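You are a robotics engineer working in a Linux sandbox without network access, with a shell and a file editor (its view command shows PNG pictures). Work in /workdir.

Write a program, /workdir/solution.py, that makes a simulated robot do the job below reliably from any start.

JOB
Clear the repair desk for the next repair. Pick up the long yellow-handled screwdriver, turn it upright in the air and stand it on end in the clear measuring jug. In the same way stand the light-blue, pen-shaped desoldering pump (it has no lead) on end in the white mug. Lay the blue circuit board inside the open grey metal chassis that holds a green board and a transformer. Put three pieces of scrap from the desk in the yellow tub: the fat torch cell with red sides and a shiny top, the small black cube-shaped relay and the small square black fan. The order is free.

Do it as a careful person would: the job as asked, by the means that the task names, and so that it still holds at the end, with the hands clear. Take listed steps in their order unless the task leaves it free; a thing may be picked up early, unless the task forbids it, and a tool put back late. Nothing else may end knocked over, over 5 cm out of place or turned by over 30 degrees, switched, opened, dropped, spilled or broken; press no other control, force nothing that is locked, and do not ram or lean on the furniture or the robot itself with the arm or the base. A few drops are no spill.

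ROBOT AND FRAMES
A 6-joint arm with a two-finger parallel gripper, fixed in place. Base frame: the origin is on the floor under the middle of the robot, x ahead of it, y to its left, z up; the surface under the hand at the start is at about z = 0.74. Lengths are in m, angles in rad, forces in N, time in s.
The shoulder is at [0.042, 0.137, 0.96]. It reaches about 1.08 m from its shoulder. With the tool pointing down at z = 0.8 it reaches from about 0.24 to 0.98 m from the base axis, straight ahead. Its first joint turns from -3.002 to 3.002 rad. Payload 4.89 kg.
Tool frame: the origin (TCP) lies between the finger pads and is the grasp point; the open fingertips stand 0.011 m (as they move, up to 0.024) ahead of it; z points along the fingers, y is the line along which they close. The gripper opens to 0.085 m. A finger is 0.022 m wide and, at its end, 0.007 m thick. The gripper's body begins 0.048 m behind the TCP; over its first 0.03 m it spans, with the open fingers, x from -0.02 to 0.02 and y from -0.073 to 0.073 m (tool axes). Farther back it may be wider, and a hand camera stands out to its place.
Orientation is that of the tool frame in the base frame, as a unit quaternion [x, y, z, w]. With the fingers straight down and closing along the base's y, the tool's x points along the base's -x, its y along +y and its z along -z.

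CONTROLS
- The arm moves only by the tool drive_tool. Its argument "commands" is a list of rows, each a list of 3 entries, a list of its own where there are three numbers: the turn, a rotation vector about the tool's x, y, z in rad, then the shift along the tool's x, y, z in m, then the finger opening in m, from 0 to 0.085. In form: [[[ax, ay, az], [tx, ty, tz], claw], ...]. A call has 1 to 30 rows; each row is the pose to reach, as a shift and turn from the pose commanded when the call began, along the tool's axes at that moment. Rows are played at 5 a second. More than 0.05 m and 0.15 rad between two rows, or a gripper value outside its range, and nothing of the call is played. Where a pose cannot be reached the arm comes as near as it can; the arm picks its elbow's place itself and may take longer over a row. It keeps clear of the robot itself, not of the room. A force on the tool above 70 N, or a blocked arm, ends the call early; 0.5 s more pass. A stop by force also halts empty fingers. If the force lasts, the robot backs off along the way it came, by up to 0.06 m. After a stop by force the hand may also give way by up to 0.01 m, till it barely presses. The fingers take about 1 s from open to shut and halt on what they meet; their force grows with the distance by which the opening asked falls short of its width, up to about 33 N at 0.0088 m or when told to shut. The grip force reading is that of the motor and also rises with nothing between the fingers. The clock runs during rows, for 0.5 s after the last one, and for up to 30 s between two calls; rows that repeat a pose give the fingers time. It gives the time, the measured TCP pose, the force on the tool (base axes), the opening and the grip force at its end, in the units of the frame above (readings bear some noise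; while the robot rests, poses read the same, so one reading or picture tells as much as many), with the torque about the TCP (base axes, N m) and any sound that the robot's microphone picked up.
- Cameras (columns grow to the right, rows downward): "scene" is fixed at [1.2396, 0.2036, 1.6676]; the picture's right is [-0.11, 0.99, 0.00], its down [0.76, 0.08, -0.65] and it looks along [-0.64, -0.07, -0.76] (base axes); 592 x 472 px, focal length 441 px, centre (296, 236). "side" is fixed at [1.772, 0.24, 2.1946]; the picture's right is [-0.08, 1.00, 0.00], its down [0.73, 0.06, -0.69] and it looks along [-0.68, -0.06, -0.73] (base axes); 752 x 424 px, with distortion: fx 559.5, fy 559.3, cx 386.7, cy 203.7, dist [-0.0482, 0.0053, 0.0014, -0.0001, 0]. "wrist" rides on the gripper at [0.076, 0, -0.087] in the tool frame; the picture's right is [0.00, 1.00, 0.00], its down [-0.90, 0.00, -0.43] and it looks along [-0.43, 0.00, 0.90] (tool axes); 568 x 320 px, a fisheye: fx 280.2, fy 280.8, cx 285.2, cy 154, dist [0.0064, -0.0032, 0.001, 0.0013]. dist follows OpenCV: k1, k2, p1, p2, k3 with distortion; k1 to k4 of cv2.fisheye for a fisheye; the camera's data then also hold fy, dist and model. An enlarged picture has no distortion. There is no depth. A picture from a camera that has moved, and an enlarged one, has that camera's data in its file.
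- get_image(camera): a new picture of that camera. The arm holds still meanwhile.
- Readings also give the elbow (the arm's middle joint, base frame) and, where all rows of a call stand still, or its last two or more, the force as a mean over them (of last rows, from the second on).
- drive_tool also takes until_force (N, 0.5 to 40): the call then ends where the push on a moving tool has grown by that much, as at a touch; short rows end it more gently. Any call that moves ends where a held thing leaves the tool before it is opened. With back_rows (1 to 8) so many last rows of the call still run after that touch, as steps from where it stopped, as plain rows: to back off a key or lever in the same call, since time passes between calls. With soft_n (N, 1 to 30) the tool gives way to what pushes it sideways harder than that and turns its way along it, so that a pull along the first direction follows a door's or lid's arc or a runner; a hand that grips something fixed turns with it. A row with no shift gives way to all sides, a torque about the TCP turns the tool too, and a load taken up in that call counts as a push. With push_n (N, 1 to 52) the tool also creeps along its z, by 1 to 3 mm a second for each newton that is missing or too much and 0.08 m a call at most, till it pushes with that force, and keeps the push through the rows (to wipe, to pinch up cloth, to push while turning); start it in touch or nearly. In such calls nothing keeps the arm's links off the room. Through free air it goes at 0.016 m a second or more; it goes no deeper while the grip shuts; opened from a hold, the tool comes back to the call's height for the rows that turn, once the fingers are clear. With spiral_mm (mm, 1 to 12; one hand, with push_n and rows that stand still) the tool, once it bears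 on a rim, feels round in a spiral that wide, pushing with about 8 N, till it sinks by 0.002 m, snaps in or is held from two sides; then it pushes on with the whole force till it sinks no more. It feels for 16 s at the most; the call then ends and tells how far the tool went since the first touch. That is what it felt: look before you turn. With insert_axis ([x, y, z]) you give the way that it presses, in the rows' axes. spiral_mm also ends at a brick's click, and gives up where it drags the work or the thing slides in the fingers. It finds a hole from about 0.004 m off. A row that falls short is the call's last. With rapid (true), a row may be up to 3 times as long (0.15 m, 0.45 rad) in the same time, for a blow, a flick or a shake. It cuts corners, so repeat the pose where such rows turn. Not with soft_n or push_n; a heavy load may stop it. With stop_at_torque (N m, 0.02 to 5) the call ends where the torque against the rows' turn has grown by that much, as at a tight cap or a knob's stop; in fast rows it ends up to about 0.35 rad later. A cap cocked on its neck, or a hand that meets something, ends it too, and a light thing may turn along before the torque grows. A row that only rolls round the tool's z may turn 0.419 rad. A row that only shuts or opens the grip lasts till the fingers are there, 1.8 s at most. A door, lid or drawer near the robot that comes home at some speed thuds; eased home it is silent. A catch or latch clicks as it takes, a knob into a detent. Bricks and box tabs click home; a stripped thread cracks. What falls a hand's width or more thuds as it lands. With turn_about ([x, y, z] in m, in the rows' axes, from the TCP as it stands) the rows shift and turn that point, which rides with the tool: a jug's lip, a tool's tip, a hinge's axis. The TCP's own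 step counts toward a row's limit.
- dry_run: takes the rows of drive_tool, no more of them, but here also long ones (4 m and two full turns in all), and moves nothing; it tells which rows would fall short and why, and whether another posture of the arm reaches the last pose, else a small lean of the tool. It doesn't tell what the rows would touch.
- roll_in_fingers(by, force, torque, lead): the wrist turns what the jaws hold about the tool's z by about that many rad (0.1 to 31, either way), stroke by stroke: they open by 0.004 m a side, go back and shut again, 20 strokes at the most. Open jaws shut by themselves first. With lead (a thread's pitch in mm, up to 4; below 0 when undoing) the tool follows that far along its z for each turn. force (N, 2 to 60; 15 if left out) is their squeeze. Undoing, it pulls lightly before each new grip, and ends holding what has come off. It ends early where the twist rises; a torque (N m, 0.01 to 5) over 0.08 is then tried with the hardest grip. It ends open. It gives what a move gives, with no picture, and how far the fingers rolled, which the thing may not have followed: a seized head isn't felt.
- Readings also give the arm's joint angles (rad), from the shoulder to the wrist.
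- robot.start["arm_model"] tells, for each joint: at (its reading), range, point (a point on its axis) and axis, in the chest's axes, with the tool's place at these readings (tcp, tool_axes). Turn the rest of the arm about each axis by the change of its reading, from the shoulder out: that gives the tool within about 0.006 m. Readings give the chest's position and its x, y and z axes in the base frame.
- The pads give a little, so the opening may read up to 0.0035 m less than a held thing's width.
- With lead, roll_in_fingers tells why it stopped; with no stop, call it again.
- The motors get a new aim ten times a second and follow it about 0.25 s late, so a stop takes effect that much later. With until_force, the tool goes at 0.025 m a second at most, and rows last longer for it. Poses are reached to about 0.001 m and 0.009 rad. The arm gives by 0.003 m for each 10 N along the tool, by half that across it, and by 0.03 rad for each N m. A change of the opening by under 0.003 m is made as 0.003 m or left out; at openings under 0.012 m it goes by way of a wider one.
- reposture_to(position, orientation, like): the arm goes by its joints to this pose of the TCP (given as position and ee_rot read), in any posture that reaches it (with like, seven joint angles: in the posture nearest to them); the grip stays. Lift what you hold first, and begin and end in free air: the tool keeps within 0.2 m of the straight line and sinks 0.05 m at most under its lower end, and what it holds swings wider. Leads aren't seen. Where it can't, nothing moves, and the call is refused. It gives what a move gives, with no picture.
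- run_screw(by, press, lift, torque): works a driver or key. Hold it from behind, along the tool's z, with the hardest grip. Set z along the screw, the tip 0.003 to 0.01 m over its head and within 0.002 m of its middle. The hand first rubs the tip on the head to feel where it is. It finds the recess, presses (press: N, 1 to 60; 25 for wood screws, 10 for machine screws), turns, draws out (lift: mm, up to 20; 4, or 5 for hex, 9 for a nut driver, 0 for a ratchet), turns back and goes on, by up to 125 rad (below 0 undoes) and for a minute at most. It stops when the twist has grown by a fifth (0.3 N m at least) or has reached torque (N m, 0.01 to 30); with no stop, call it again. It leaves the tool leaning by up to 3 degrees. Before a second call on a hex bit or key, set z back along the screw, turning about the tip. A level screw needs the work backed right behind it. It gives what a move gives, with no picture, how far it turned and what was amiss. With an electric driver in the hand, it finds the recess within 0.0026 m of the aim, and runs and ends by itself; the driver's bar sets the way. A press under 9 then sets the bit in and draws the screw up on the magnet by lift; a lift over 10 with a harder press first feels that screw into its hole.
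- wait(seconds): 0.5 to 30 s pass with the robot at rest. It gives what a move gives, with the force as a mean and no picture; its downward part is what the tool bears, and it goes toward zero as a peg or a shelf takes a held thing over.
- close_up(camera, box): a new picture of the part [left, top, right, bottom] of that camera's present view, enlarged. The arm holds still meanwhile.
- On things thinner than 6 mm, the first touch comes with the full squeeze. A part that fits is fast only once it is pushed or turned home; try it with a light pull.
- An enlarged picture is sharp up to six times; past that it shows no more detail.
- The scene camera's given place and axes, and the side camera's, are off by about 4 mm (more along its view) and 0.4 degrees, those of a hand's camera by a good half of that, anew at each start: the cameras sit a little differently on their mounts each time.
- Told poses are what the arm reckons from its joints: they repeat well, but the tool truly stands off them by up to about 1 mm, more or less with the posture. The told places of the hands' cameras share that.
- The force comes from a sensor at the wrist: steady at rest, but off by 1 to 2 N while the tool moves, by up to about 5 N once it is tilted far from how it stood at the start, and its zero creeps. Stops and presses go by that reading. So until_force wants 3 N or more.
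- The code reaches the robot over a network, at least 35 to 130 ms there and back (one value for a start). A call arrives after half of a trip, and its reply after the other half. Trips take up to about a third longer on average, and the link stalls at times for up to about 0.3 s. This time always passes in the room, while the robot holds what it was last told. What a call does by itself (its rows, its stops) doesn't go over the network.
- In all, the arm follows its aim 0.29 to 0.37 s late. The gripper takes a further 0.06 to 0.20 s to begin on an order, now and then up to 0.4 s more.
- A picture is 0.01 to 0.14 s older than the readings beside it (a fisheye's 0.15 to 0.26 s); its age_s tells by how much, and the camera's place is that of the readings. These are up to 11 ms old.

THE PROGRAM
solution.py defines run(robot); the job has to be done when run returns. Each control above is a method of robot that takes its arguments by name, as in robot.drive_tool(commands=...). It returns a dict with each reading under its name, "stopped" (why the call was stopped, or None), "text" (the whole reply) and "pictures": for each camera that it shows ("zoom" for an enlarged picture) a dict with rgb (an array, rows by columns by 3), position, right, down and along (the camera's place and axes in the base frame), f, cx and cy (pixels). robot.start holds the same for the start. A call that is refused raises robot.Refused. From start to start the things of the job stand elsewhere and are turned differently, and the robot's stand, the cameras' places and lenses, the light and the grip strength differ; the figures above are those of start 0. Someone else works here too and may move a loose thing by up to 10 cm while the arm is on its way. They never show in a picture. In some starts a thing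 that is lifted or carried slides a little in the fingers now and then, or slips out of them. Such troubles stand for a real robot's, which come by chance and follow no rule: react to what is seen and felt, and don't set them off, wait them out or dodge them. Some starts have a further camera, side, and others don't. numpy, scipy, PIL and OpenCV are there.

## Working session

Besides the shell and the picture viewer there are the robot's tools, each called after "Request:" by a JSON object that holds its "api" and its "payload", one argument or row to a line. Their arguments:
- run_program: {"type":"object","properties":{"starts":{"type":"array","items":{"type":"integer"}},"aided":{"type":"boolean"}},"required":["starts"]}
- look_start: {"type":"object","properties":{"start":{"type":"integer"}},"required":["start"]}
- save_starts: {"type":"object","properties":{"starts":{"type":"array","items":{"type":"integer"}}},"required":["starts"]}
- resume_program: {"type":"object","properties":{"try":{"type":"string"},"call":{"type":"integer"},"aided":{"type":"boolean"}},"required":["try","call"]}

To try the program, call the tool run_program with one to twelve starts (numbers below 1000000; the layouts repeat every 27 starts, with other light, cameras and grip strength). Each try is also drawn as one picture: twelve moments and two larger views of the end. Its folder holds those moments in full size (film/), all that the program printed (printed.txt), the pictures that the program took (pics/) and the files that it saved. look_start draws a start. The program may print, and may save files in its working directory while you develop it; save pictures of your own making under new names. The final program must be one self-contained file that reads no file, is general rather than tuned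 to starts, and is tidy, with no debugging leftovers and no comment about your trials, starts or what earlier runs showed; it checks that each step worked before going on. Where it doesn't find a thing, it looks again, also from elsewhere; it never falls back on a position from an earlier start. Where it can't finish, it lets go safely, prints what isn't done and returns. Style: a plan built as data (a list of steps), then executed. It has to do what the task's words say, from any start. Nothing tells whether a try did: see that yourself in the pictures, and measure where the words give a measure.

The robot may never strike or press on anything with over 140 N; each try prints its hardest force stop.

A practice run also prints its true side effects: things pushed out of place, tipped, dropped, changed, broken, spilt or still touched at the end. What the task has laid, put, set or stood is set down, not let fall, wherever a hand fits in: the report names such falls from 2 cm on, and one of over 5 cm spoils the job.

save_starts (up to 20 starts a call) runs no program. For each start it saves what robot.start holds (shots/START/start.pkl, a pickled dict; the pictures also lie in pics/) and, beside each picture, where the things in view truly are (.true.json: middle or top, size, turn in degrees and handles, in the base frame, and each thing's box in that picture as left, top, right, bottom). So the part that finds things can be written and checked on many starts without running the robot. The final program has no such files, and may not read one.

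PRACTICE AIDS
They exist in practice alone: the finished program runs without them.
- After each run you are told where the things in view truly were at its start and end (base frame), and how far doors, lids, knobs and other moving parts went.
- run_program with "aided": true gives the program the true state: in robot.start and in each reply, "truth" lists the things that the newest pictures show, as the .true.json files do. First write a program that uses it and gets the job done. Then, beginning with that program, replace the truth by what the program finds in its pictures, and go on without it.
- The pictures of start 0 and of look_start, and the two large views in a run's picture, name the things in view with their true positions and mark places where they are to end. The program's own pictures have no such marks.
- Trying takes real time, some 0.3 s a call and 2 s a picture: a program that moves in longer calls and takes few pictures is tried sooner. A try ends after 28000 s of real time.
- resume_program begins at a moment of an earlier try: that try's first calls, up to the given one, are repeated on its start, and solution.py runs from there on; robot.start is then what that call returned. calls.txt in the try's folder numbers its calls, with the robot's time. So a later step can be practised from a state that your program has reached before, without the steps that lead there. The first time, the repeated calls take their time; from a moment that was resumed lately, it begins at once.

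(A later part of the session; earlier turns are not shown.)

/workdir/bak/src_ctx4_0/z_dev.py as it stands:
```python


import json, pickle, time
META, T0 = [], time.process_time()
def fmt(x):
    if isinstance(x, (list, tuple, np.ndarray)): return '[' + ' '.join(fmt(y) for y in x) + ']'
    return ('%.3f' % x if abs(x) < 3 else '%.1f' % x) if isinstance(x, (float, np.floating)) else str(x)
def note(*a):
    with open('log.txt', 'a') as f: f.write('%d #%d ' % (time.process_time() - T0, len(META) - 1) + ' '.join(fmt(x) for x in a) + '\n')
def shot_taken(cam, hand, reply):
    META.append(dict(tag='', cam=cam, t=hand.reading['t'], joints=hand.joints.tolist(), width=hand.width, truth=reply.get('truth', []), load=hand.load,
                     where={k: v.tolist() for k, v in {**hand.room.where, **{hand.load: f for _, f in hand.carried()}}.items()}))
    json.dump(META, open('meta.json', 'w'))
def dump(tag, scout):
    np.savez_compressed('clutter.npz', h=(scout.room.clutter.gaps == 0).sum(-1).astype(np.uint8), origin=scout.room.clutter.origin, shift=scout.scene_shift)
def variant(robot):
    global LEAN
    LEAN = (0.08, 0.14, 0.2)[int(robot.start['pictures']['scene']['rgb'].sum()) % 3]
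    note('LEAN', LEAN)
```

Request:
{"api": "run_program", "payload": {
  "starts": [75,80,56,106,30,35,36,39],
  "aided": true
}}

```text
start 75: the program ran to its end; ended at 517 s after 223 calls; force stops 0; side effects: none; picture: runs/019_start75/film.png
truly, at the start (base frame, m): red torch cell middle [0.047, 0.549, 0.771], turned 45.0 degrees; flat cell tub middle [0.554, 0.336, 0.78], turned -49.0 degrees; blunt flat screwdriver middle [0.169, 0.401, 0.75], turned -48.0 degrees; jug top [0.741, 0.443, 0.744], turned -50.0 degrees; desoldering pump middle [-0.001, 0.43, 0.75], turned -75.0 degrees; test mug top [0.262, 0.262, 0.747], turned -45.0 degrees; circuit board middle [0.864, 0.216, 0.747], turned -48.0 degrees; open receiver chassis middle [0.456, 0.124, 0.772], turned -37.0 degrees; relay middle [0.68, 0.651, 0.752], turned -49.0 degrees; salvaged fan middle [0.906, 0.497, 0.75], turned 13.0 degrees; test mug middle [0.274, 0.249, 0.787], turned -45.0 degrees; pliers middle [0.342, 0.376, 0.748], turned -45.0 degrees; stubby screwdriver middle [0.417, 0.417, 0.756], turned -35.0 degrees; remote tester power switch middle [0.449, 0.464, 0.771], turned to -0.0 degrees (shut 0.0, open 44.0); open-backed remote power button middle [0.336, 0.517, 0.764], slid to -0.0 (shut 0.0, open 0.003); remote tester middle [0.474, 0.509, 0.777], turned -70.0 degrees
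truly, at the end (base frame, m): red torch cell middle [0.549, 0.335, 0.775], turned 6.0 degrees; flat cell tub middle [0.554, 0.336, 0.78], turned -49.0 degrees; blunt flat screwdriver middle [0.736, 0.457, 0.829], turned -28.0 degrees; jug top [0.741, 0.443, 0.744], turned -50.0 degrees; desoldering pump middle [0.261, 0.236, 0.836], turned 88.0 degrees; test mug top [0.262, 0.262, 0.747], turned -45.0 degrees; circuit board middle [0.485, 0.042, 0.751], turned 56.0 degrees; open receiver chassis middle [0.456, 0.124, 0.772], turned -37.0 degrees; relay middle [0.583, 0.318, 0.756], turned 133.0 degrees; salvaged fan middle [0.86, 0.422, 0.75], turned 12.0 degrees
truly, parts that move: remote tester power switch turns from 0 (shut) to 44 (open) degrees: -0 at the start, -0 to -0 on the way, -0 at the end; open-backed remote power button slides from 0 (shut) to 3 (open) mm: -0 at the start, -0 to -0 on the way, -0 at the end; yellow clamp lamp top switch turns from 0 (shut) to 44 (open) degrees: -0 at the start, -0 to -0 on the way, -0 at the end; capacitor tester test button slides from 0 (shut) to 3 (open) mm: -0 at the start, -0 to -0 on the way, -0 at the end; bench power supply power switch turns from 0 (shut) to 44 (open) degrees: -0 at the start, -0 to -0 on the way, -0 at the end; bench power supply voltage knob turns from -90 (shut) to 90 (open) degrees: -90 at the start, -90 to -90 on the way, -90 at the end; second salvaged fan rotor turns from 0 (shut) to 360 (open) degrees: -0 at the start, -0 to 0.1 on the way, 0.1 at the end; capacitor discharger discharge button slides from 0 (shut) to 3 (open) mm: -0 at the start, -0 to -0 on the way, -0 at the end
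Not done: put the fan in the tub (the hand has no room to take the fan).

start 80: the program ran to its end; ended at 515 s after 221 calls; force stops 0; side effects: none; picture: runs/019_start80/film.png
truly, at the start (base frame, m): red torch cell middle [0.275, 0.664, 0.771], turned 129.0 degrees; flat cell tub middle [0.749, 0.311, 0.78], turned -45.0 degrees; blunt flat screwdriver middle [0.258, 0.424, 0.75], turned 144.0 degrees; jug top [0.673, 0.487, 0.744], turned -45.0 degrees; desoldering pump middle [0.243, 0.278, 0.75], turned 148.0 degrees; circuit board middle [0.928, 0.251, 0.747], turned 31.0 degrees; open receiver chassis middle [0.535, 0.164, 0.772], turned 34.0 degrees; relay middle [0.919, 0.395, 0.752], turned 108.0 degrees; salvaged fan middle [0.76, 0.644, 0.75], turned 88.0 degrees; yellow clamp lamp top switch middle [0.905, 0.219, 1.153], turned to -0.0 degrees (shut 0.0, open 44.0); ring choke middle [0.728, 0.08, 0.747], turned 139.0 degrees; test mug middle [0.38, 0.284, 0.787], turned -45.0 degrees; thick copper wire spool middle [0.842, 0.04, 0.77], turned 4.0 degrees
truly, at the end (base frame, m): red torch cell middle [0.725, 0.341, 0.775], turned -96.0 degrees; flat cell tub middle [0.749, 0.311, 0.78], turned -45.0 degrees; blunt flat screwdriver middle [0.701, 0.516, 0.844], turned -135.0 degrees; jug top [0.673, 0.487, 0.744], turned -45.0 degrees; desoldering pump middle [0.362, 0.322, 0.837], turned -80.0 degrees; test mug top [0.368, 0.297, 0.747], turned -45.0 degrees; circuit board middle [0.616, 0.156, 0.751], turned -146.0 degrees; open receiver chassis middle [0.535, 0.164, 0.772], turned 34.0 degrees; relay middle [0.743, 0.294, 0.776], turned -26.0 degrees; salvaged fan middle [0.761, 0.312, 0.754], turned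 138.0 degrees; yellow clamp lamp top switch middle [0.905, 0.219, 1.153], turned to -0.0 degrees (shut 0.0, open 44.0)
truly, parts that move: yellow clamp lamp top switch turns from 0 (shut) to 44 (open) degrees: -0 at the start, -0 to -0 on the way, -0 at the end; remote tester power switch turns from 0 (shut) to 44 (open) degrees: -0 at the start, -0 to -0 on the way, -0 at the end; second salvaged fan rotor turns from 0 (shut) to 360 (open) degrees: -0 at the start, -0 to -0 on the way, -0 at the end; capacitor discharger discharge button slides from 0 (shut) to 3 (open) mm: -0 at the start, -0 to -0 on the way, -0 at the end; open-backed remote power button slides from 0 (shut) to 3 (open) mm: -0 at the start, -0 to -0 on the way, -0 at the end; repair desk right drawer slides from 0 (shut) to 390 (open) mm: 0 at the start, 0 to 0 on the way, 0 at the end; capacitor tester test button slides from 0 (shut) to 3 (open) mm: -0 at the start, -0 to -0 on the way, -0 at the end

start 56: the program ran to its end; ended at 400 s after 187 calls; force stops 0; side effects: none; picture: runs/019_start56/film.png
truly, at the start (base frame, m): red torch cell middle [0.197, 0.628, 0.771], turned -21.0 degrees; flat cell tub middle [0.695, 0.244, 0.78], turned -145.0 degrees; blunt flat screwdriver middle [0.254, 0.339, 0.75], turned -135.0 degrees; jug top [0.638, 0.452, 0.744], turned -45.0 degrees; desoldering pump middle [0.123, 0.512, 0.75], turned -135.0 degrees; test mug top [0.383, 0.27, 0.747], turned 134.0 degrees; circuit board middle [0.88, 0.208, 0.747], turned 137.0 degrees; open receiver chassis middle [0.499, 0.112, 0.772], turned 44.0 degrees; relay middle [0.72, 0.543, 0.752], turned 51.0 degrees; salvaged fan middle [0.821, 0.418, 0.75], turned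 -58.0 degrees; yellow clamp lamp top switch middle [0.869, 0.183, 1.153], turned to -0.0 degrees (shut 0.0, open 44.0); ring choke middle [0.693, 0.045, 0.747], turned 139.0 degrees; thick copper wire spool middle [0.806, 0.005, 0.77], turned 4.0 degrees; speaker driver middle [0.814, 0.112, 0.757], turned -84.0 degrees; circuit board middle [0.77, -0.194, 0.747], turned 45.0 degrees
truly, at the end (base frame, m): red torch cell middle [0.691, 0.273, 0.794], turned -29.0 degrees; flat cell tub middle [0.695, 0.244, 0.78], turned -144.0 degrees; blunt flat screwdriver middle [0.655, 0.487, 0.844], turned -127.0 degrees; jug top [0.638, 0.452, 0.744], turned -45.0 degrees; desoldering pump middle [0.378, 0.287, 0.825], turned -82.0 degrees; circuit board middle [0.586, 0.123, 0.751], turned -124.0 degrees; open receiver chassis middle [0.499, 0.112, 0.772], turned 44.0 degrees; relay middle [0.662, 0.236, 0.776], turned 41.0 degrees; salvaged fan middle [0.694, 0.234, 0.754], turned -53.0 degrees; yellow clamp lamp top switch middle [0.869, 0.183, 1.153], turned to -0.0 degrees (shut 0.0, open 44.0)
truly, parts that move: yellow clamp lamp top switch turns from 0 (shut) to 44 (open) degrees: -0 at the start, -0 to -0 on the way, -0 at the end; capacitor tester test button slides from 0 (shut) to 3 (open) mm: -0 at the start, -0 to -0 on the way, -0 at the end; remote tester power switch turns from 0 (shut) to 44 (open) degrees: -0 at the start, -0 to -0 on the way, -0 at the end; second salvaged fan rotor turns from 0 (shut) to 360 (open) degrees: -0 at the start, -0.1 to -0 on the way, -0.1 at the end; open-backed remote power button slides from 0 (shut) to 3 (open) mm: -0 at the start, -0 to -0 on the way, -0 at the end; capacitor discharger discharge button slides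 from 0 (shut) to 3 (open) mm: -0 at the start, -0 to -0 on the way, -0 at the end

start 106: the program ran to its end; ended at 654 s after 294 calls; force stops 0; side effects: none; picture: runs/019_start106/film.png
truly, at the start (base frame, m): red torch cell middle [0.188, 0.434, 0.771], turned 115.0 degrees; flat cell tub middle [0.892, 0.25, 0.78], turned 137.0 degrees; blunt flat screwdriver middle [0.254, 0.339, 0.75], turned -135.0 degrees; jug top [0.638, 0.452, 0.744], turned -45.0 degrees; desoldering pump middle [0.053, 0.536, 0.75], turned -137.0 degrees; test mug top [0.373, 0.256, 0.747], turned -31.0 degrees; circuit board middle [0.706, 0.257, 0.747], turned 156.0 degrees; open receiver chassis middle [0.513, 0.089, 0.772], turned -130.0 degrees; relay middle [0.715, 0.633, 0.752], turned 136.0 degrees; salvaged fan middle [0.824, 0.387, 0.75], turned -175.0 degrees; yellow penlight cell middle [0.291, 0.552, 0.759], turned -107.0 degrees; open-backed remote middle [0.339, 0.537, 0.751], turned -107.0 degrees; relay middle [0.283, 0.665, 0.752], turned -25.0 degrees; open-backed remote power button middle [0.406, 0.517, 0.764], slid to -0.0 (shut 0.0, open 0.003); pliers middle [0.412, 0.376, 0.748], turned -45.0 degrees; test mug middle [0.389, 0.247, 0.787], turned -31.0 degrees
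truly, at the end (base frame, m): red torch cell middle [0.859, 0.272, 0.794], turned 72.0 degrees; flat cell tub middle [0.895, 0.25, 0.78], turned 138.0 degrees; blunt flat screwdriver middle [0.676, 0.437, 0.845], turned 160.0 degrees; jug top [0.638, 0.452, 0.744], turned -45.0 degrees; desoldering pump middle [0.364, 0.232, 0.837], turned 79.0 degrees; test mug top [0.373, 0.256, 0.747], turned -31.0 degrees; circuit board middle [0.438, 0.077, 0.751], turned -44.0 degrees; open receiver chassis middle [0.513, 0.089, 0.772], turned -130.0 degrees; relay middle [0.895, 0.244, 0.776], turned 62.0 degrees; salvaged fan middle [0.897, 0.256, 0.754], turned -99.0 degrees
truly, parts that move: open-backed remote power button slides from 0 (shut) to 3 (open) mm: -0 at the start, -0 to -0 on the way, -0 at the end; capacitor tester test button slides from 0 (shut) to 3 (open) mm: -0 at the start, -0 to -0 on the way, -0 at the end; yellow clamp lamp top switch turns from 0 (shut) to 44 (open) degrees: -0 at the start, -0 to -0 on the way, -0 at the end; second salvaged fan rotor turns from 0 (shut) to 360 (open) degrees: -0 at the start, -0.2 to -0 on the way, -0.1 at the end; repair desk right drawer slides from 0 (shut) to 390 (open) mm: 0 at the start, 0 to 0 on the way, 0 at the end; capacitor discharger discharge button slides from 0 (shut) to 3 (open) mm: -0 at the start, -0 to -0 on the way, -0 at the end

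start 30: the program ran to its end; ended at 391 s after 193 calls; force stops 0; side effects: none; picture: runs/019_start30/film.png
truly, at the start (base frame, m): red torch cell middle [0.417, 0.554, 0.771], turned -160.0 degrees; flat cell tub middle [0.6, -0.01, 0.78], turned -90.0 degrees; blunt flat screwdriver middle [0.329, 0.47, 0.75], turned 72.0 degrees; desoldering pump middle [0.219, 0.613, 0.75], turned 66.0 degrees; test mug top [0.243, 0.3, 0.747], turned -77.0 degrees; circuit board middle [0.86, -0.01, 0.747], turned 96.0 degrees; open receiver chassis middle [0.37, 0.033, 0.772], turned -14.0 degrees; relay middle [0.688, -0.103, 0.752], turned -123.0 degrees; salvaged fan middle [0.832, 0.187, 0.75], turned 22.0 degrees; yellow clamp lamp top switch middle [0.645, -0.185, 1.153], turned to -0.0 degrees (shut 0.0, open 44.0); ring choke middle [0.422, -0.159, 0.747], turned 94.0 degrees; speaker driver middle [0.555, -0.197, 0.757], turned -129.0 degrees; thick copper wire spool middle [0.473, -0.267, 0.77], turned -41.0 degrees; medium capacitor middle [0.561, -0.291, 0.76], turned 46.0 degrees; measuring jug middle [0.671, 0.154, 0.812], turned -90.0 degrees; stubby screwdriver middle [0.54, 0.25, 0.756], turned -80.0 degrees
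truly, at the end (base frame, m): red torch cell middle [0.601, -0.049, 0.775], turned 116.0 degrees; flat cell tub middle [0.6, -0.01, 0.78], turned -90.0 degrees; blunt flat screwdriver middle [0.707, 0.157, 0.844], turned 159.0 degrees; desoldering pump middle [0.244, 0.275, 0.837], turned 88.0 degrees; test mug top [0.243, 0.3, 0.747], turned -76.0 degrees; circuit board middle [0.411, -0.034, 0.755], turned -28.0 degrees; open receiver chassis middle [0.37, 0.033, 0.772], turned -14.0 degrees; relay middle [0.57, 0.005, 0.763], turned -108.0 degrees; salvaged fan middle [0.612, -0.002, 0.754], turned 93.0 degrees; yellow clamp lamp top switch middle [0.645, -0.185, 1.153], turned to -0.0 degrees (shut 0.0, open 44.0)
truly, parts that move: yellow clamp lamp top switch turns from 0 (shut) to 44 (open) degrees: -0 at the start, -0 to -0 on the way, -0 at the end; capacitor tester test button slides from 0 (shut) to 3 (open) mm: -0 at the start, -0 to -0 on the way, -0 at the end; remote tester power switch turns from 0 (shut) to 44 (open) degrees: -0 at the start, -0 to -0 on the way, -0 at the end; open-backed remote power button slides from 0 (shut) to 3 (open) mm: -0 at the start, -0 to -0 on the way, -0 at the end; second salvaged fan rotor turns from 0 (shut) to 360 (open) degrees: 0 at the start, -0.5 to 0 on the way, -0.5 at the end; capacitor discharger discharge button slides from 0 (shut) to 3 (open) mm: -0 at the start, -0 to -0 on the way, -0 at the end; repair desk right drawer slides from 0 (shut) to 390 (open) mm: 0 at the start, 0 to 0 on the way, 0 at the end

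start 35: the program ran to its end; ended at 415 s after 189 calls; force stops 0; side effects: none; picture: runs/019_start35/film.png
truly, at the start (base frame, m): red torch cell middle [0.371, -0.003, 0.771], turned -156.0 degrees; flat cell tub middle [0.62, -0.494, 0.78], turned 75.0 degrees; blunt flat screwdriver middle [0.369, -0.09, 0.75], turned 180.0 degrees; jug top [0.721, -0.282, 0.744], turned -90.0 degrees; desoldering pump middle [0.306, 0.086, 0.75], turned 172.0 degrees; test mug top [0.33, -0.208, 0.747], turned 48.0 degrees; circuit board middle [0.87, -0.372, 0.747], turned -73.0 degrees; open receiver chassis middle [0.41, -0.435, 0.772], turned -82.0 degrees; relay middle [0.938, -0.176, 0.752], turned -114.0 degrees; salvaged fan middle [0.957, -0.494, 0.75], turned -19.0 degrees; ring choke middle [0.472, -0.609, 0.747], turned 94.0 degrees; thick copper wire spool middle [0.523, -0.717, 0.77], turned -41.0 degrees; test mug middle [0.342, -0.195, 0.787], turned 48.0 degrees; circuit board middle [0.357, -0.832, 0.747], turned 0.0 degrees; yellow clamp lamp top switch middle [0.695, -0.635, 1.153], turned to -0.0 degrees (shut 0.0, open 44.0); speaker driver middle [0.605, -0.647, 0.757], turned -129.0 degrees
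truly, at the end (base frame, m): red torch cell middle [0.637, -0.517, 0.795], turned 30.0 degrees; flat cell tub middle [0.62, -0.494, 0.78], turned 75.0 degrees; blunt flat screwdriver middle [0.702, -0.318, 0.844], turned 61.0 degrees; jug top [0.721, -0.282, 0.744], turned -90.0 degrees; desoldering pump middle [0.347, -0.202, 0.825], turned -153.0 degrees; circuit board middle [0.369, -0.508, 0.751], turned -72.0 degrees; open receiver chassis middle [0.41, -0.435, 0.772], turned -82.0 degrees; relay middle [0.614, -0.483, 0.776], turned 150.0 degrees; salvaged fan middle [0.622, -0.489, 0.754], turned 165.0 degrees; yellow clamp lamp top switch middle [0.695, -0.635, 1.153], turned to -0.0 degrees (shut 0.0, open 44.0)
truly, parts that move: yellow clamp lamp top switch turns from 0 (shut) to 44 (open) degrees: -0 at the start, -0 to -0 on the way, -0 at the end; capacitor tester test button slides from 0 (shut) to 3 (open) mm: -0 at the start, -0 to -0 on the way, -0 at the end; bench power supply power switch turns from 0 (shut) to 44 (open) degrees: -0 at the start, -0 to -0 on the way, -0 at the end; bench multimeter range knob turns from 0 (shut) to 120 (open) degrees: 0 at the start, 0 to 0 on the way, 0 at the end; bench power supply voltage knob turns from -90 (shut) to 90 (open) degrees: -90 at the start, -90 to -90 on the way, -90 at the end; remote tester power switch turns from 0 (shut) to 44 (open) degrees: -0 at the start, -0 to -0 on the way, -0 at the end; second salvaged fan rotor turns from 0 (shut) to 360 (open) degrees: 0 at the start, -0.1 to 0 on the way, -0.1 at the end; capacitor discharger discharge button slides from 0 (shut) to 3 (open) mm: -0 at the start, -0 to -0 on the way, -0 at the end

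start 36: the program ran to its end; ended at 369 s after 175 calls; force stops 0; side effects: none; picture: runs/019_start36/film.png
truly, at the start (base frame, m): red torch cell middle [0.265, 0.37, 0.771], turned 40.0 degrees; flat cell tub middle [0.764, 0.223, 0.78], turned 43.0 degrees; blunt flat screwdriver middle [0.289, 0.303, 0.75], turned -135.0 degrees; desoldering pump middle [0.099, 0.49, 0.75], turned 55.0 degrees; test mug top [0.31, 0.181, 0.747], turned -135.0 degrees; circuit board middle [0.748, 0.604, 0.747], turned 169.0 degrees; open receiver chassis middle [0.562, 0.088, 0.772], turned -37.0 degrees; relay middle [0.875, 0.271, 0.752], turned 116.0 degrees; salvaged fan middle [0.892, 0.368, 0.75], turned -121.0 degrees; yellow penlight cell middle [0.326, 0.517, 0.759], turned -107.0 degrees; relay middle [0.318, 0.629, 0.752], turned -25.0 degrees; open-backed remote middle [0.375, 0.502, 0.751], turned -107.0 degrees; medium capacitor middle [0.392, 0.668, 0.76], turned -45.0 degrees; blue torch cell middle [0.247, 0.771, 0.771], turned -45.0 degrees; open-backed remote power button middle [0.442, 0.482, 0.764], slid to -0.0 (shut 0.0, open 0.003); large capacitor middle [0.438, 0.636, 0.762], turned -45.0 degrees
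truly, at the end (base frame, m): red torch cell middle [0.733, 0.201, 0.775], turned -166.0 degrees; flat cell tub middle [0.764, 0.223, 0.78], turned 43.0 degrees; blunt flat screwdriver middle [0.713, 0.405, 0.845], turned 160.0 degrees; jug top [0.673, 0.416, 0.744], turned -45.0 degrees; desoldering pump middle [0.301, 0.157, 0.836], turned 71.0 degrees; circuit board middle [0.578, 0.015, 0.752], turned 44.0 degrees; open receiver chassis middle [0.562, 0.088, 0.772], turned -37.0 degrees; relay middle [0.785, 0.233, 0.776], turned 82.0 degrees; salvaged fan middle [0.777, 0.221, 0.754], turned -139.0 degrees
truly, parts that move: open-backed remote power button slides from 0 (shut) to 3 (open) mm: -0 at the start, -0 to -0 on the way, -0 at the end; capacitor tester test button slides from 0 (shut) to 3 (open) mm: -0 at the start, -0 to -0 on the way, -0 at the end; bench power supply power switch turns from 0 (shut) to 44 (open) degrees: -0 at the start, -0 to -0 on the way, -0 at the end; yellow clamp lamp top switch turns from 0 (shut) to 44 (open) degrees: -0 at the start, -0 to -0 on the way, -0 at the end; second salvaged fan rotor turns from 0 (shut) to 360 (open) degrees: -0 at the start, -0.1 to -0 on the way, -0.1 at the end; remote tester power switch turns from 0 (shut) to 44 (open) degrees: -0 at the start, -0 to -0 on the way, -0 at the end; capacitor discharger discharge button slides from 0 (shut) to 3 (open) mm: -0 at the start, -0 to -0 on the way, -0 at the end; repair desk right drawer slides from 0 (shut) to 390 (open) mm: 0 at the start, 0 to 0 on the way, 0 at the end

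start 39: the program ran to its end; ended at 465 s after 218 calls; force stops 0; side effects: none; picture: runs/019_start39/film.png
truly, at the start (base frame, m): red torch cell middle [0.143, 0.645, 0.771], turned 151.0 degrees; flat cell tub middle [0.69, 0.276, 0.78], turned 115.0 degrees; blunt flat screwdriver middle [0.183, 0.339, 0.75], turned -135.0 degrees; jug top [0.602, 0.436, 0.744], turned 45.0 degrees; desoldering pump middle [0.075, 0.507, 0.75], turned -104.0 degrees; test mug top [0.307, 0.281, 0.747], turned 179.0 degrees; circuit board middle [0.746, 0.397, 0.747], turned 50.0 degrees; open receiver chassis middle [0.423, 0.113, 0.772], turned 40.0 degrees; relay middle [0.752, 0.554, 0.752], turned 19.0 degrees; salvaged fan middle [0.868, 0.535, 0.75], turned -54.0 degrees; yellow clamp lamp top switch middle [0.799, 0.183, 1.153], turned to -0.0 degrees (shut 0.0, open 44.0); ring choke middle [0.622, 0.045, 0.747], turned 139.0 degrees; thick copper wire spool middle [0.736, 0.005, 0.77], turned 4.0 degrees; speaker driver middle [0.744, 0.112, 0.757], turned -84.0 degrees; circuit board middle [0.699, -0.194, 0.747], turned 45.0 degrees; medium capacitor middle [0.815, 0.05, 0.76], turned 91.0 degrees
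truly, at the end (base frame, m): red torch cell middle [0.668, 0.308, 0.775], turned 47.0 degrees; flat cell tub middle [0.69, 0.276, 0.78], turned 115.0 degrees; blunt flat screwdriver middle [0.64, 0.425, 0.844], turned 163.0 degrees; jug top [0.602, 0.436, 0.744], turned 45.0 degrees; desoldering pump middle [0.31, 0.298, 0.825], turned -94.0 degrees; test mug top [0.307, 0.281, 0.747], turned 179.0 degrees; circuit board middle [0.502, 0.116, 0.752], turned 119.0 degrees; open receiver chassis middle [0.423, 0.113, 0.772], turned 40.0 degrees; relay middle [0.694, 0.28, 0.776], turned 24.0 degrees; salvaged fan middle [0.698, 0.26, 0.754], turned -124.0 degrees; yellow clamp lamp top switch middle [0.799, 0.183, 1.153], turned to -0.0 degrees (shut 0.0, open 44.0)
truly, parts that move: yellow clamp lamp top switch turns from 0 (shut) to 44 (open) degrees: -0 at the start, -0 to -0 on the way, -0 at the end; capacitor tester test button slides from 0 (shut) to 3 (open) mm: -0 at the start, -0 to -0 on the way, -0 at the end; bench power supply power switch turns from 0 (shut) to 44 (open) degrees: -0 at the start, -0 to -0 on the way, -0 at the end; bench power supply voltage knob turns from -90 (shut) to 90 (open) degrees: -90 at the start, -90 to -90 on the way, -90 at the end; remote tester power switch turns from 0 (shut) to 44 (open) degrees: -0 at the start, -0 to -0 on the way, -0 at the end; second salvaged fan rotor turns from 0 (shut) to 360 (open) degrees: -0 at the start, -2 to 2.8 on the way, 2.8 at the end; capacitor discharger discharge button slides from 0 (shut) to 3 (open) mm: -0 at the start, -0 to -0 on the way, -0 at the end; open-backed remote power button slides from 0 (shut) to 3 (open) mm: -0 at the start, -0 to -0 on the way, -0 at the end
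```

```bash
cd /workdir; python3 lg.py 019_75 | cut -c1-110 | head -24; python3 lg.py 019_80 019_56 019_106 019_30 019_35 019_36 019_39 | grep -v " load " | cut -c1-110
```

```text
== 019_start75 lean 0.100 bo146 ce286 re333 sc389 pu444
#15 cabinet [.531 .858] .428 2.346
#21 load board [-.154 1.213 .496] [-.056 .019 -.078] .513 .372 .054
#26 grasp [.365 .070 -.928] .083 3.4 1.661
#26 SLIDE fan 2.484 .523 [-.022 .039]
#28 track fan [.821] [-.370 6.7] .137
#28 SETBACK 180.7 the fan has been moved
#33 near fan 2 [[[.858 .421] .489]]
#33 SETBACK 213.7 the hand has no room to take the fan
#36 SETBACK 223.8 the hand has no room to take the fan
#38 near fan 1 [[[.858 .421] .487]]
#39 SETBACK 236.1 the hand has no room to take the fan
#55 load relay [.051 1.975 -.085] [.028 -.025 -.028] .655 .481 .022
#58 near jug 1 [[[.738 .440] .414] [[.830 .322] .203]]
#59 near jug 2 [[[.737 .442] .446]]
#67 load screwdriver [2.355 .413 -1.505] [-.005 .001 -.030] .619 .415 .024
#78 load pump [1.507 -.678 -1.160] [.020 .021 .010] .534 .333 .019
#78 track mug [.517 .986] [.082 -3.8] .366
#80 track mug [.515 .992] [.484 -3.8] .350
#85 SETBACK 460.1 the hand has no room to take the fan
#87 near fan 1 [[[.859 .421] .468]]
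#88 near fan 2 [[[.858 .420] .500]]
#88 SETBACK 472.6 the hand has no room to take the fan
#90 near fan 1 [[[.859 .422] .499]]
== 019_start106 lean 0.100 bo114 fa379 ce462 re509 sc596 pu648
#15 cabinet [.605 .861] .431 2.307
#22 down .006 [.600 .100 .600]
#26 grasp [.247 .000 -.969] .083 .226 None
#26 grasp [-.247 -.000 -.969] .083 .258 None
#26 grasp [.478 -.070 -.875] .083 .762 None
#26 grasp [-.478 .070 -.875] .083 .792 None
#26 grasp [-.000 -.140 -.990] .083 1.156 5.0
#26 grasp [.000 .140 -.990] .083 1.196 None
#30 SETBACK 147.1 the hand cannot bring the fan into the tub
#32 grasp [.247 .000 -.969] .083 .148 None
#32 grasp [-.247 -.000 -.969] .083 .164 6.1
#32 grasp [.478 -.070 -.875] .083 .725 None
#32 grasp [-.478 .070 -.875] .083 .741 6.9
#32 grasp [.000 .140 -.990] .083 1.202 4.4
#32 grasp [-.000 -.140 -.990] .083 1.784 None
#36 placing 3.8 [.031 -.012 .011] [.133 .106 .985] .004 [.104 .268 -.958]
#37 down .073 [1.600 .300 -.300]
#39 placing 7.2 [.015 .003 .037] [.117 .404 .907] .000 [.589 .246 -.770]
#40 down .017 [3.3 -.500 .700]
#42 SETBACK 237.6 the hand cannot bring the fan into the tub
#44 grasp [-.247 -.000 -.969] .083 .215 6.0
#44 grasp [.247 .000 -.969] .083 .231 None
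#44 grasp [-.475 .140 -.869] .083 1.120 4.0
#44 grasp [.475 -.140 -.869] .083 1.132 None
#44 grasp [.000 .140 -.990] .083 1.721 None
#44 grasp [-.000 -.140 -.990] .083 1.745 5.9
#47 stop 286.4 row 3: the held thing left the tool [2.700 .000 -1.200] [.815 .406 .789] .011
#47 SETBACK 288.0 the fan slipped out of the fingers
#48 SLIDE tub 3.3 .613 [-.052 .030]
#51 slid [2.200 -.700 .900]
#53 grasp [.247 .000 -.969] .083 .602 2.312
#57 placing 2.302 [.017 .001 .035] [-.032 .115 .993] .002 [-.136 -.030 -.990]
#61 SLIDE tub 1.474 .000 [.000 .090]
#64 slid [.700 -.300 .100]
#83 SLIDE tub inf .488 [.058 -.124]
#86 slid [3.9 -.900 -1.000]
== 019_start30 lean 0.100 bo113 fa161 ce238 re282 sc336 pu386
#15 cabinet [.939 .481] .469 1.568
#37 track cell [1.000] [17.7 3.9] .060
#37 SETBACK 184.6 the cell has been moved
#55 track tub [.499] [-.821 -5.3] .684
#57 near jug 1 [[[.670 .170] .471]]
#58 grasp [.000 .000 -1.000] .047 .641 None
#58 grasp [.100 .000 -.995] .047 .821 None
#70 near mug 1 [[[.246 .301] .497] [[.160 .369] .220]]
== 019_start35 lean 0.100 bo137 fa196 ce248 re302 sc359 pu408
#15 cabinet [.990 .031] .400 1.574
#19 track board [1.000] [-2.762 9.9] .152
#19 SETBACK 87.8 the board has been moved
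#57 near jug 1 [[[.722 -.280] .494]]
#58 grasp [.100 .000 -.995] .047 .515 2.911
#76 track mug [.141 1.000] [5.8 .809] .504
== 019_start36 lean 0.100 bo123 fa168 ce220 re263 sc314 pu364
#15 cabinet [.643 .825] .446 2.297
== 019_start39 lean 0.100 bo118 fa263 ce314 re358 sc408 pu459
#15 cand lamp [[[.802 .187] .279] [[.507 .714] .154]]
#15 cabinet [.534 .861] .502 2.310
#28 track fan [1.000] [-1.942 21.6] .122
#28 SETBACK 143.6 the fan has been moved
#35 stop 181.2 row 2: the held thing left the tool [.300 .600 1.800] [.894 .452 .774] .042
#35 SETBACK 188.1 the fingers did not close on the fan
#37 SLIDE fan inf .200 [-.090 .000]
#40 slid [.000 .600 -.200]
#57 done? cell .442 [.039 .008 .000] [-.022 -.022 .999]
#67 near jug 1 [[[.603 .436] .469]]
#86 track mug [.104 .797] [.819 -3.2] .401
== 019_start56 lean 0.100 bo129 fa173 ce222 re291 sc342 pu393
#15 cabinet [.608 .862] .446 2.356
#44 grasp [-.125 -.000 -.992] .046 .322 2.239
#46 track relay [1.000] [-30.0 -17.0] .173
#46 SETBACK 242.0 the relay has been moved
#53 placing 2.274 [-.033 .011 .037] [.124 .003 .992] .004 [-.134 -.090 -.987]
#57 near jug 1 [[[.640 .452] .458] [[.639 .329] .186]]
#76 track mug [.100 1.000] [1.609 5.9] .568
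== 019_start80 lean 0.100 bo130 fa188 ce242 re293 sc386 pu507
#15 cabinet [.640 .896] .461 2.308
#20 track board [1.000] [-2.220 3.8] .366
#53 grasp [-.100 -.000 -.995] .047 .807 None
#53 grasp [.100 .000 -.995] .047 .858 None
#53 grasp [.100 .000 -.995] .047 1.125 None
#53 SLIDE screwdriver inf .000 [.000 .090]
#56 slid [.000 -.300 .400]
#68 grasp [-.099 -.140 -.985] .031 4.9 None
#68 grasp [.099 .140 -.985] .031 5.0 .507
#68 SLIDE pump 4.1 2.207 [-.045 .078]
#71 slid [.300 -1.200 -.800]
#80 track mug [.654] [34.4 19.6] .484
```

```bash
cd /workdir && ls && wc -l src/* && cat build.sh
```

```text
bak
build.sh
cal1.pkl
cal1.py
cal2.py
cal3.pkl
cal3.py
cal4.py
carry.py
common.py
cs.py
deskframe.py
ed.py
feas.py
fitdims.py
hull.py
inhand.py
lg.py
lib.py
mkprobe.py
mont.py
o1.txt
o2.txt
pics
runs
shots
show.py
solution.py
src
st.py
start0
summ.py
t1.py
t2.py
t3.py
t4.py
t5.py
t6.py
t7.py
tc.py
tc2.py
tc3.py
te.py
tmp.py
tp.py
tp2.py
ts.py
tv.py
tvlib.py
v
   112 src/a_head.py
    97 src/b_arm.py
    79 src/c_solid.py
   156 src/d_shapes.py
   168 src/e_plan.py
   129 src/g_vision.py
   160 src/h_find.py
   286 src/i_poses.py
   111 src/i_zhand.py
   195 src/j_look.py
   251 src/k_work.py
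    61 src/old_hand.txt
    26 src/probe_lib.py
    22 src/x_creep.py
     1 src/x_frames.py
    19 src/x_grip.py
     7 src/x_handpic.py
    50 src/x_probe.py
    36 src/x_survey.py
    29 src/x_touch.py
    20 src/z_dev.py
  2015 total
#!/bin/bash
# ./build.sh -> dev build (lib.py + solution.py);  ./build.sh final -> solution.py without DEV lines
cd /workdir; cat src/[a-n]_*.py src/z_dev.py > lib.py
if [ "$1" = final ]; then cat src/[a-n]_*.py | grep -v '# DEV$' > solution.py; else cp lib.py solution.py; fi
python3 -c "import solution"
```

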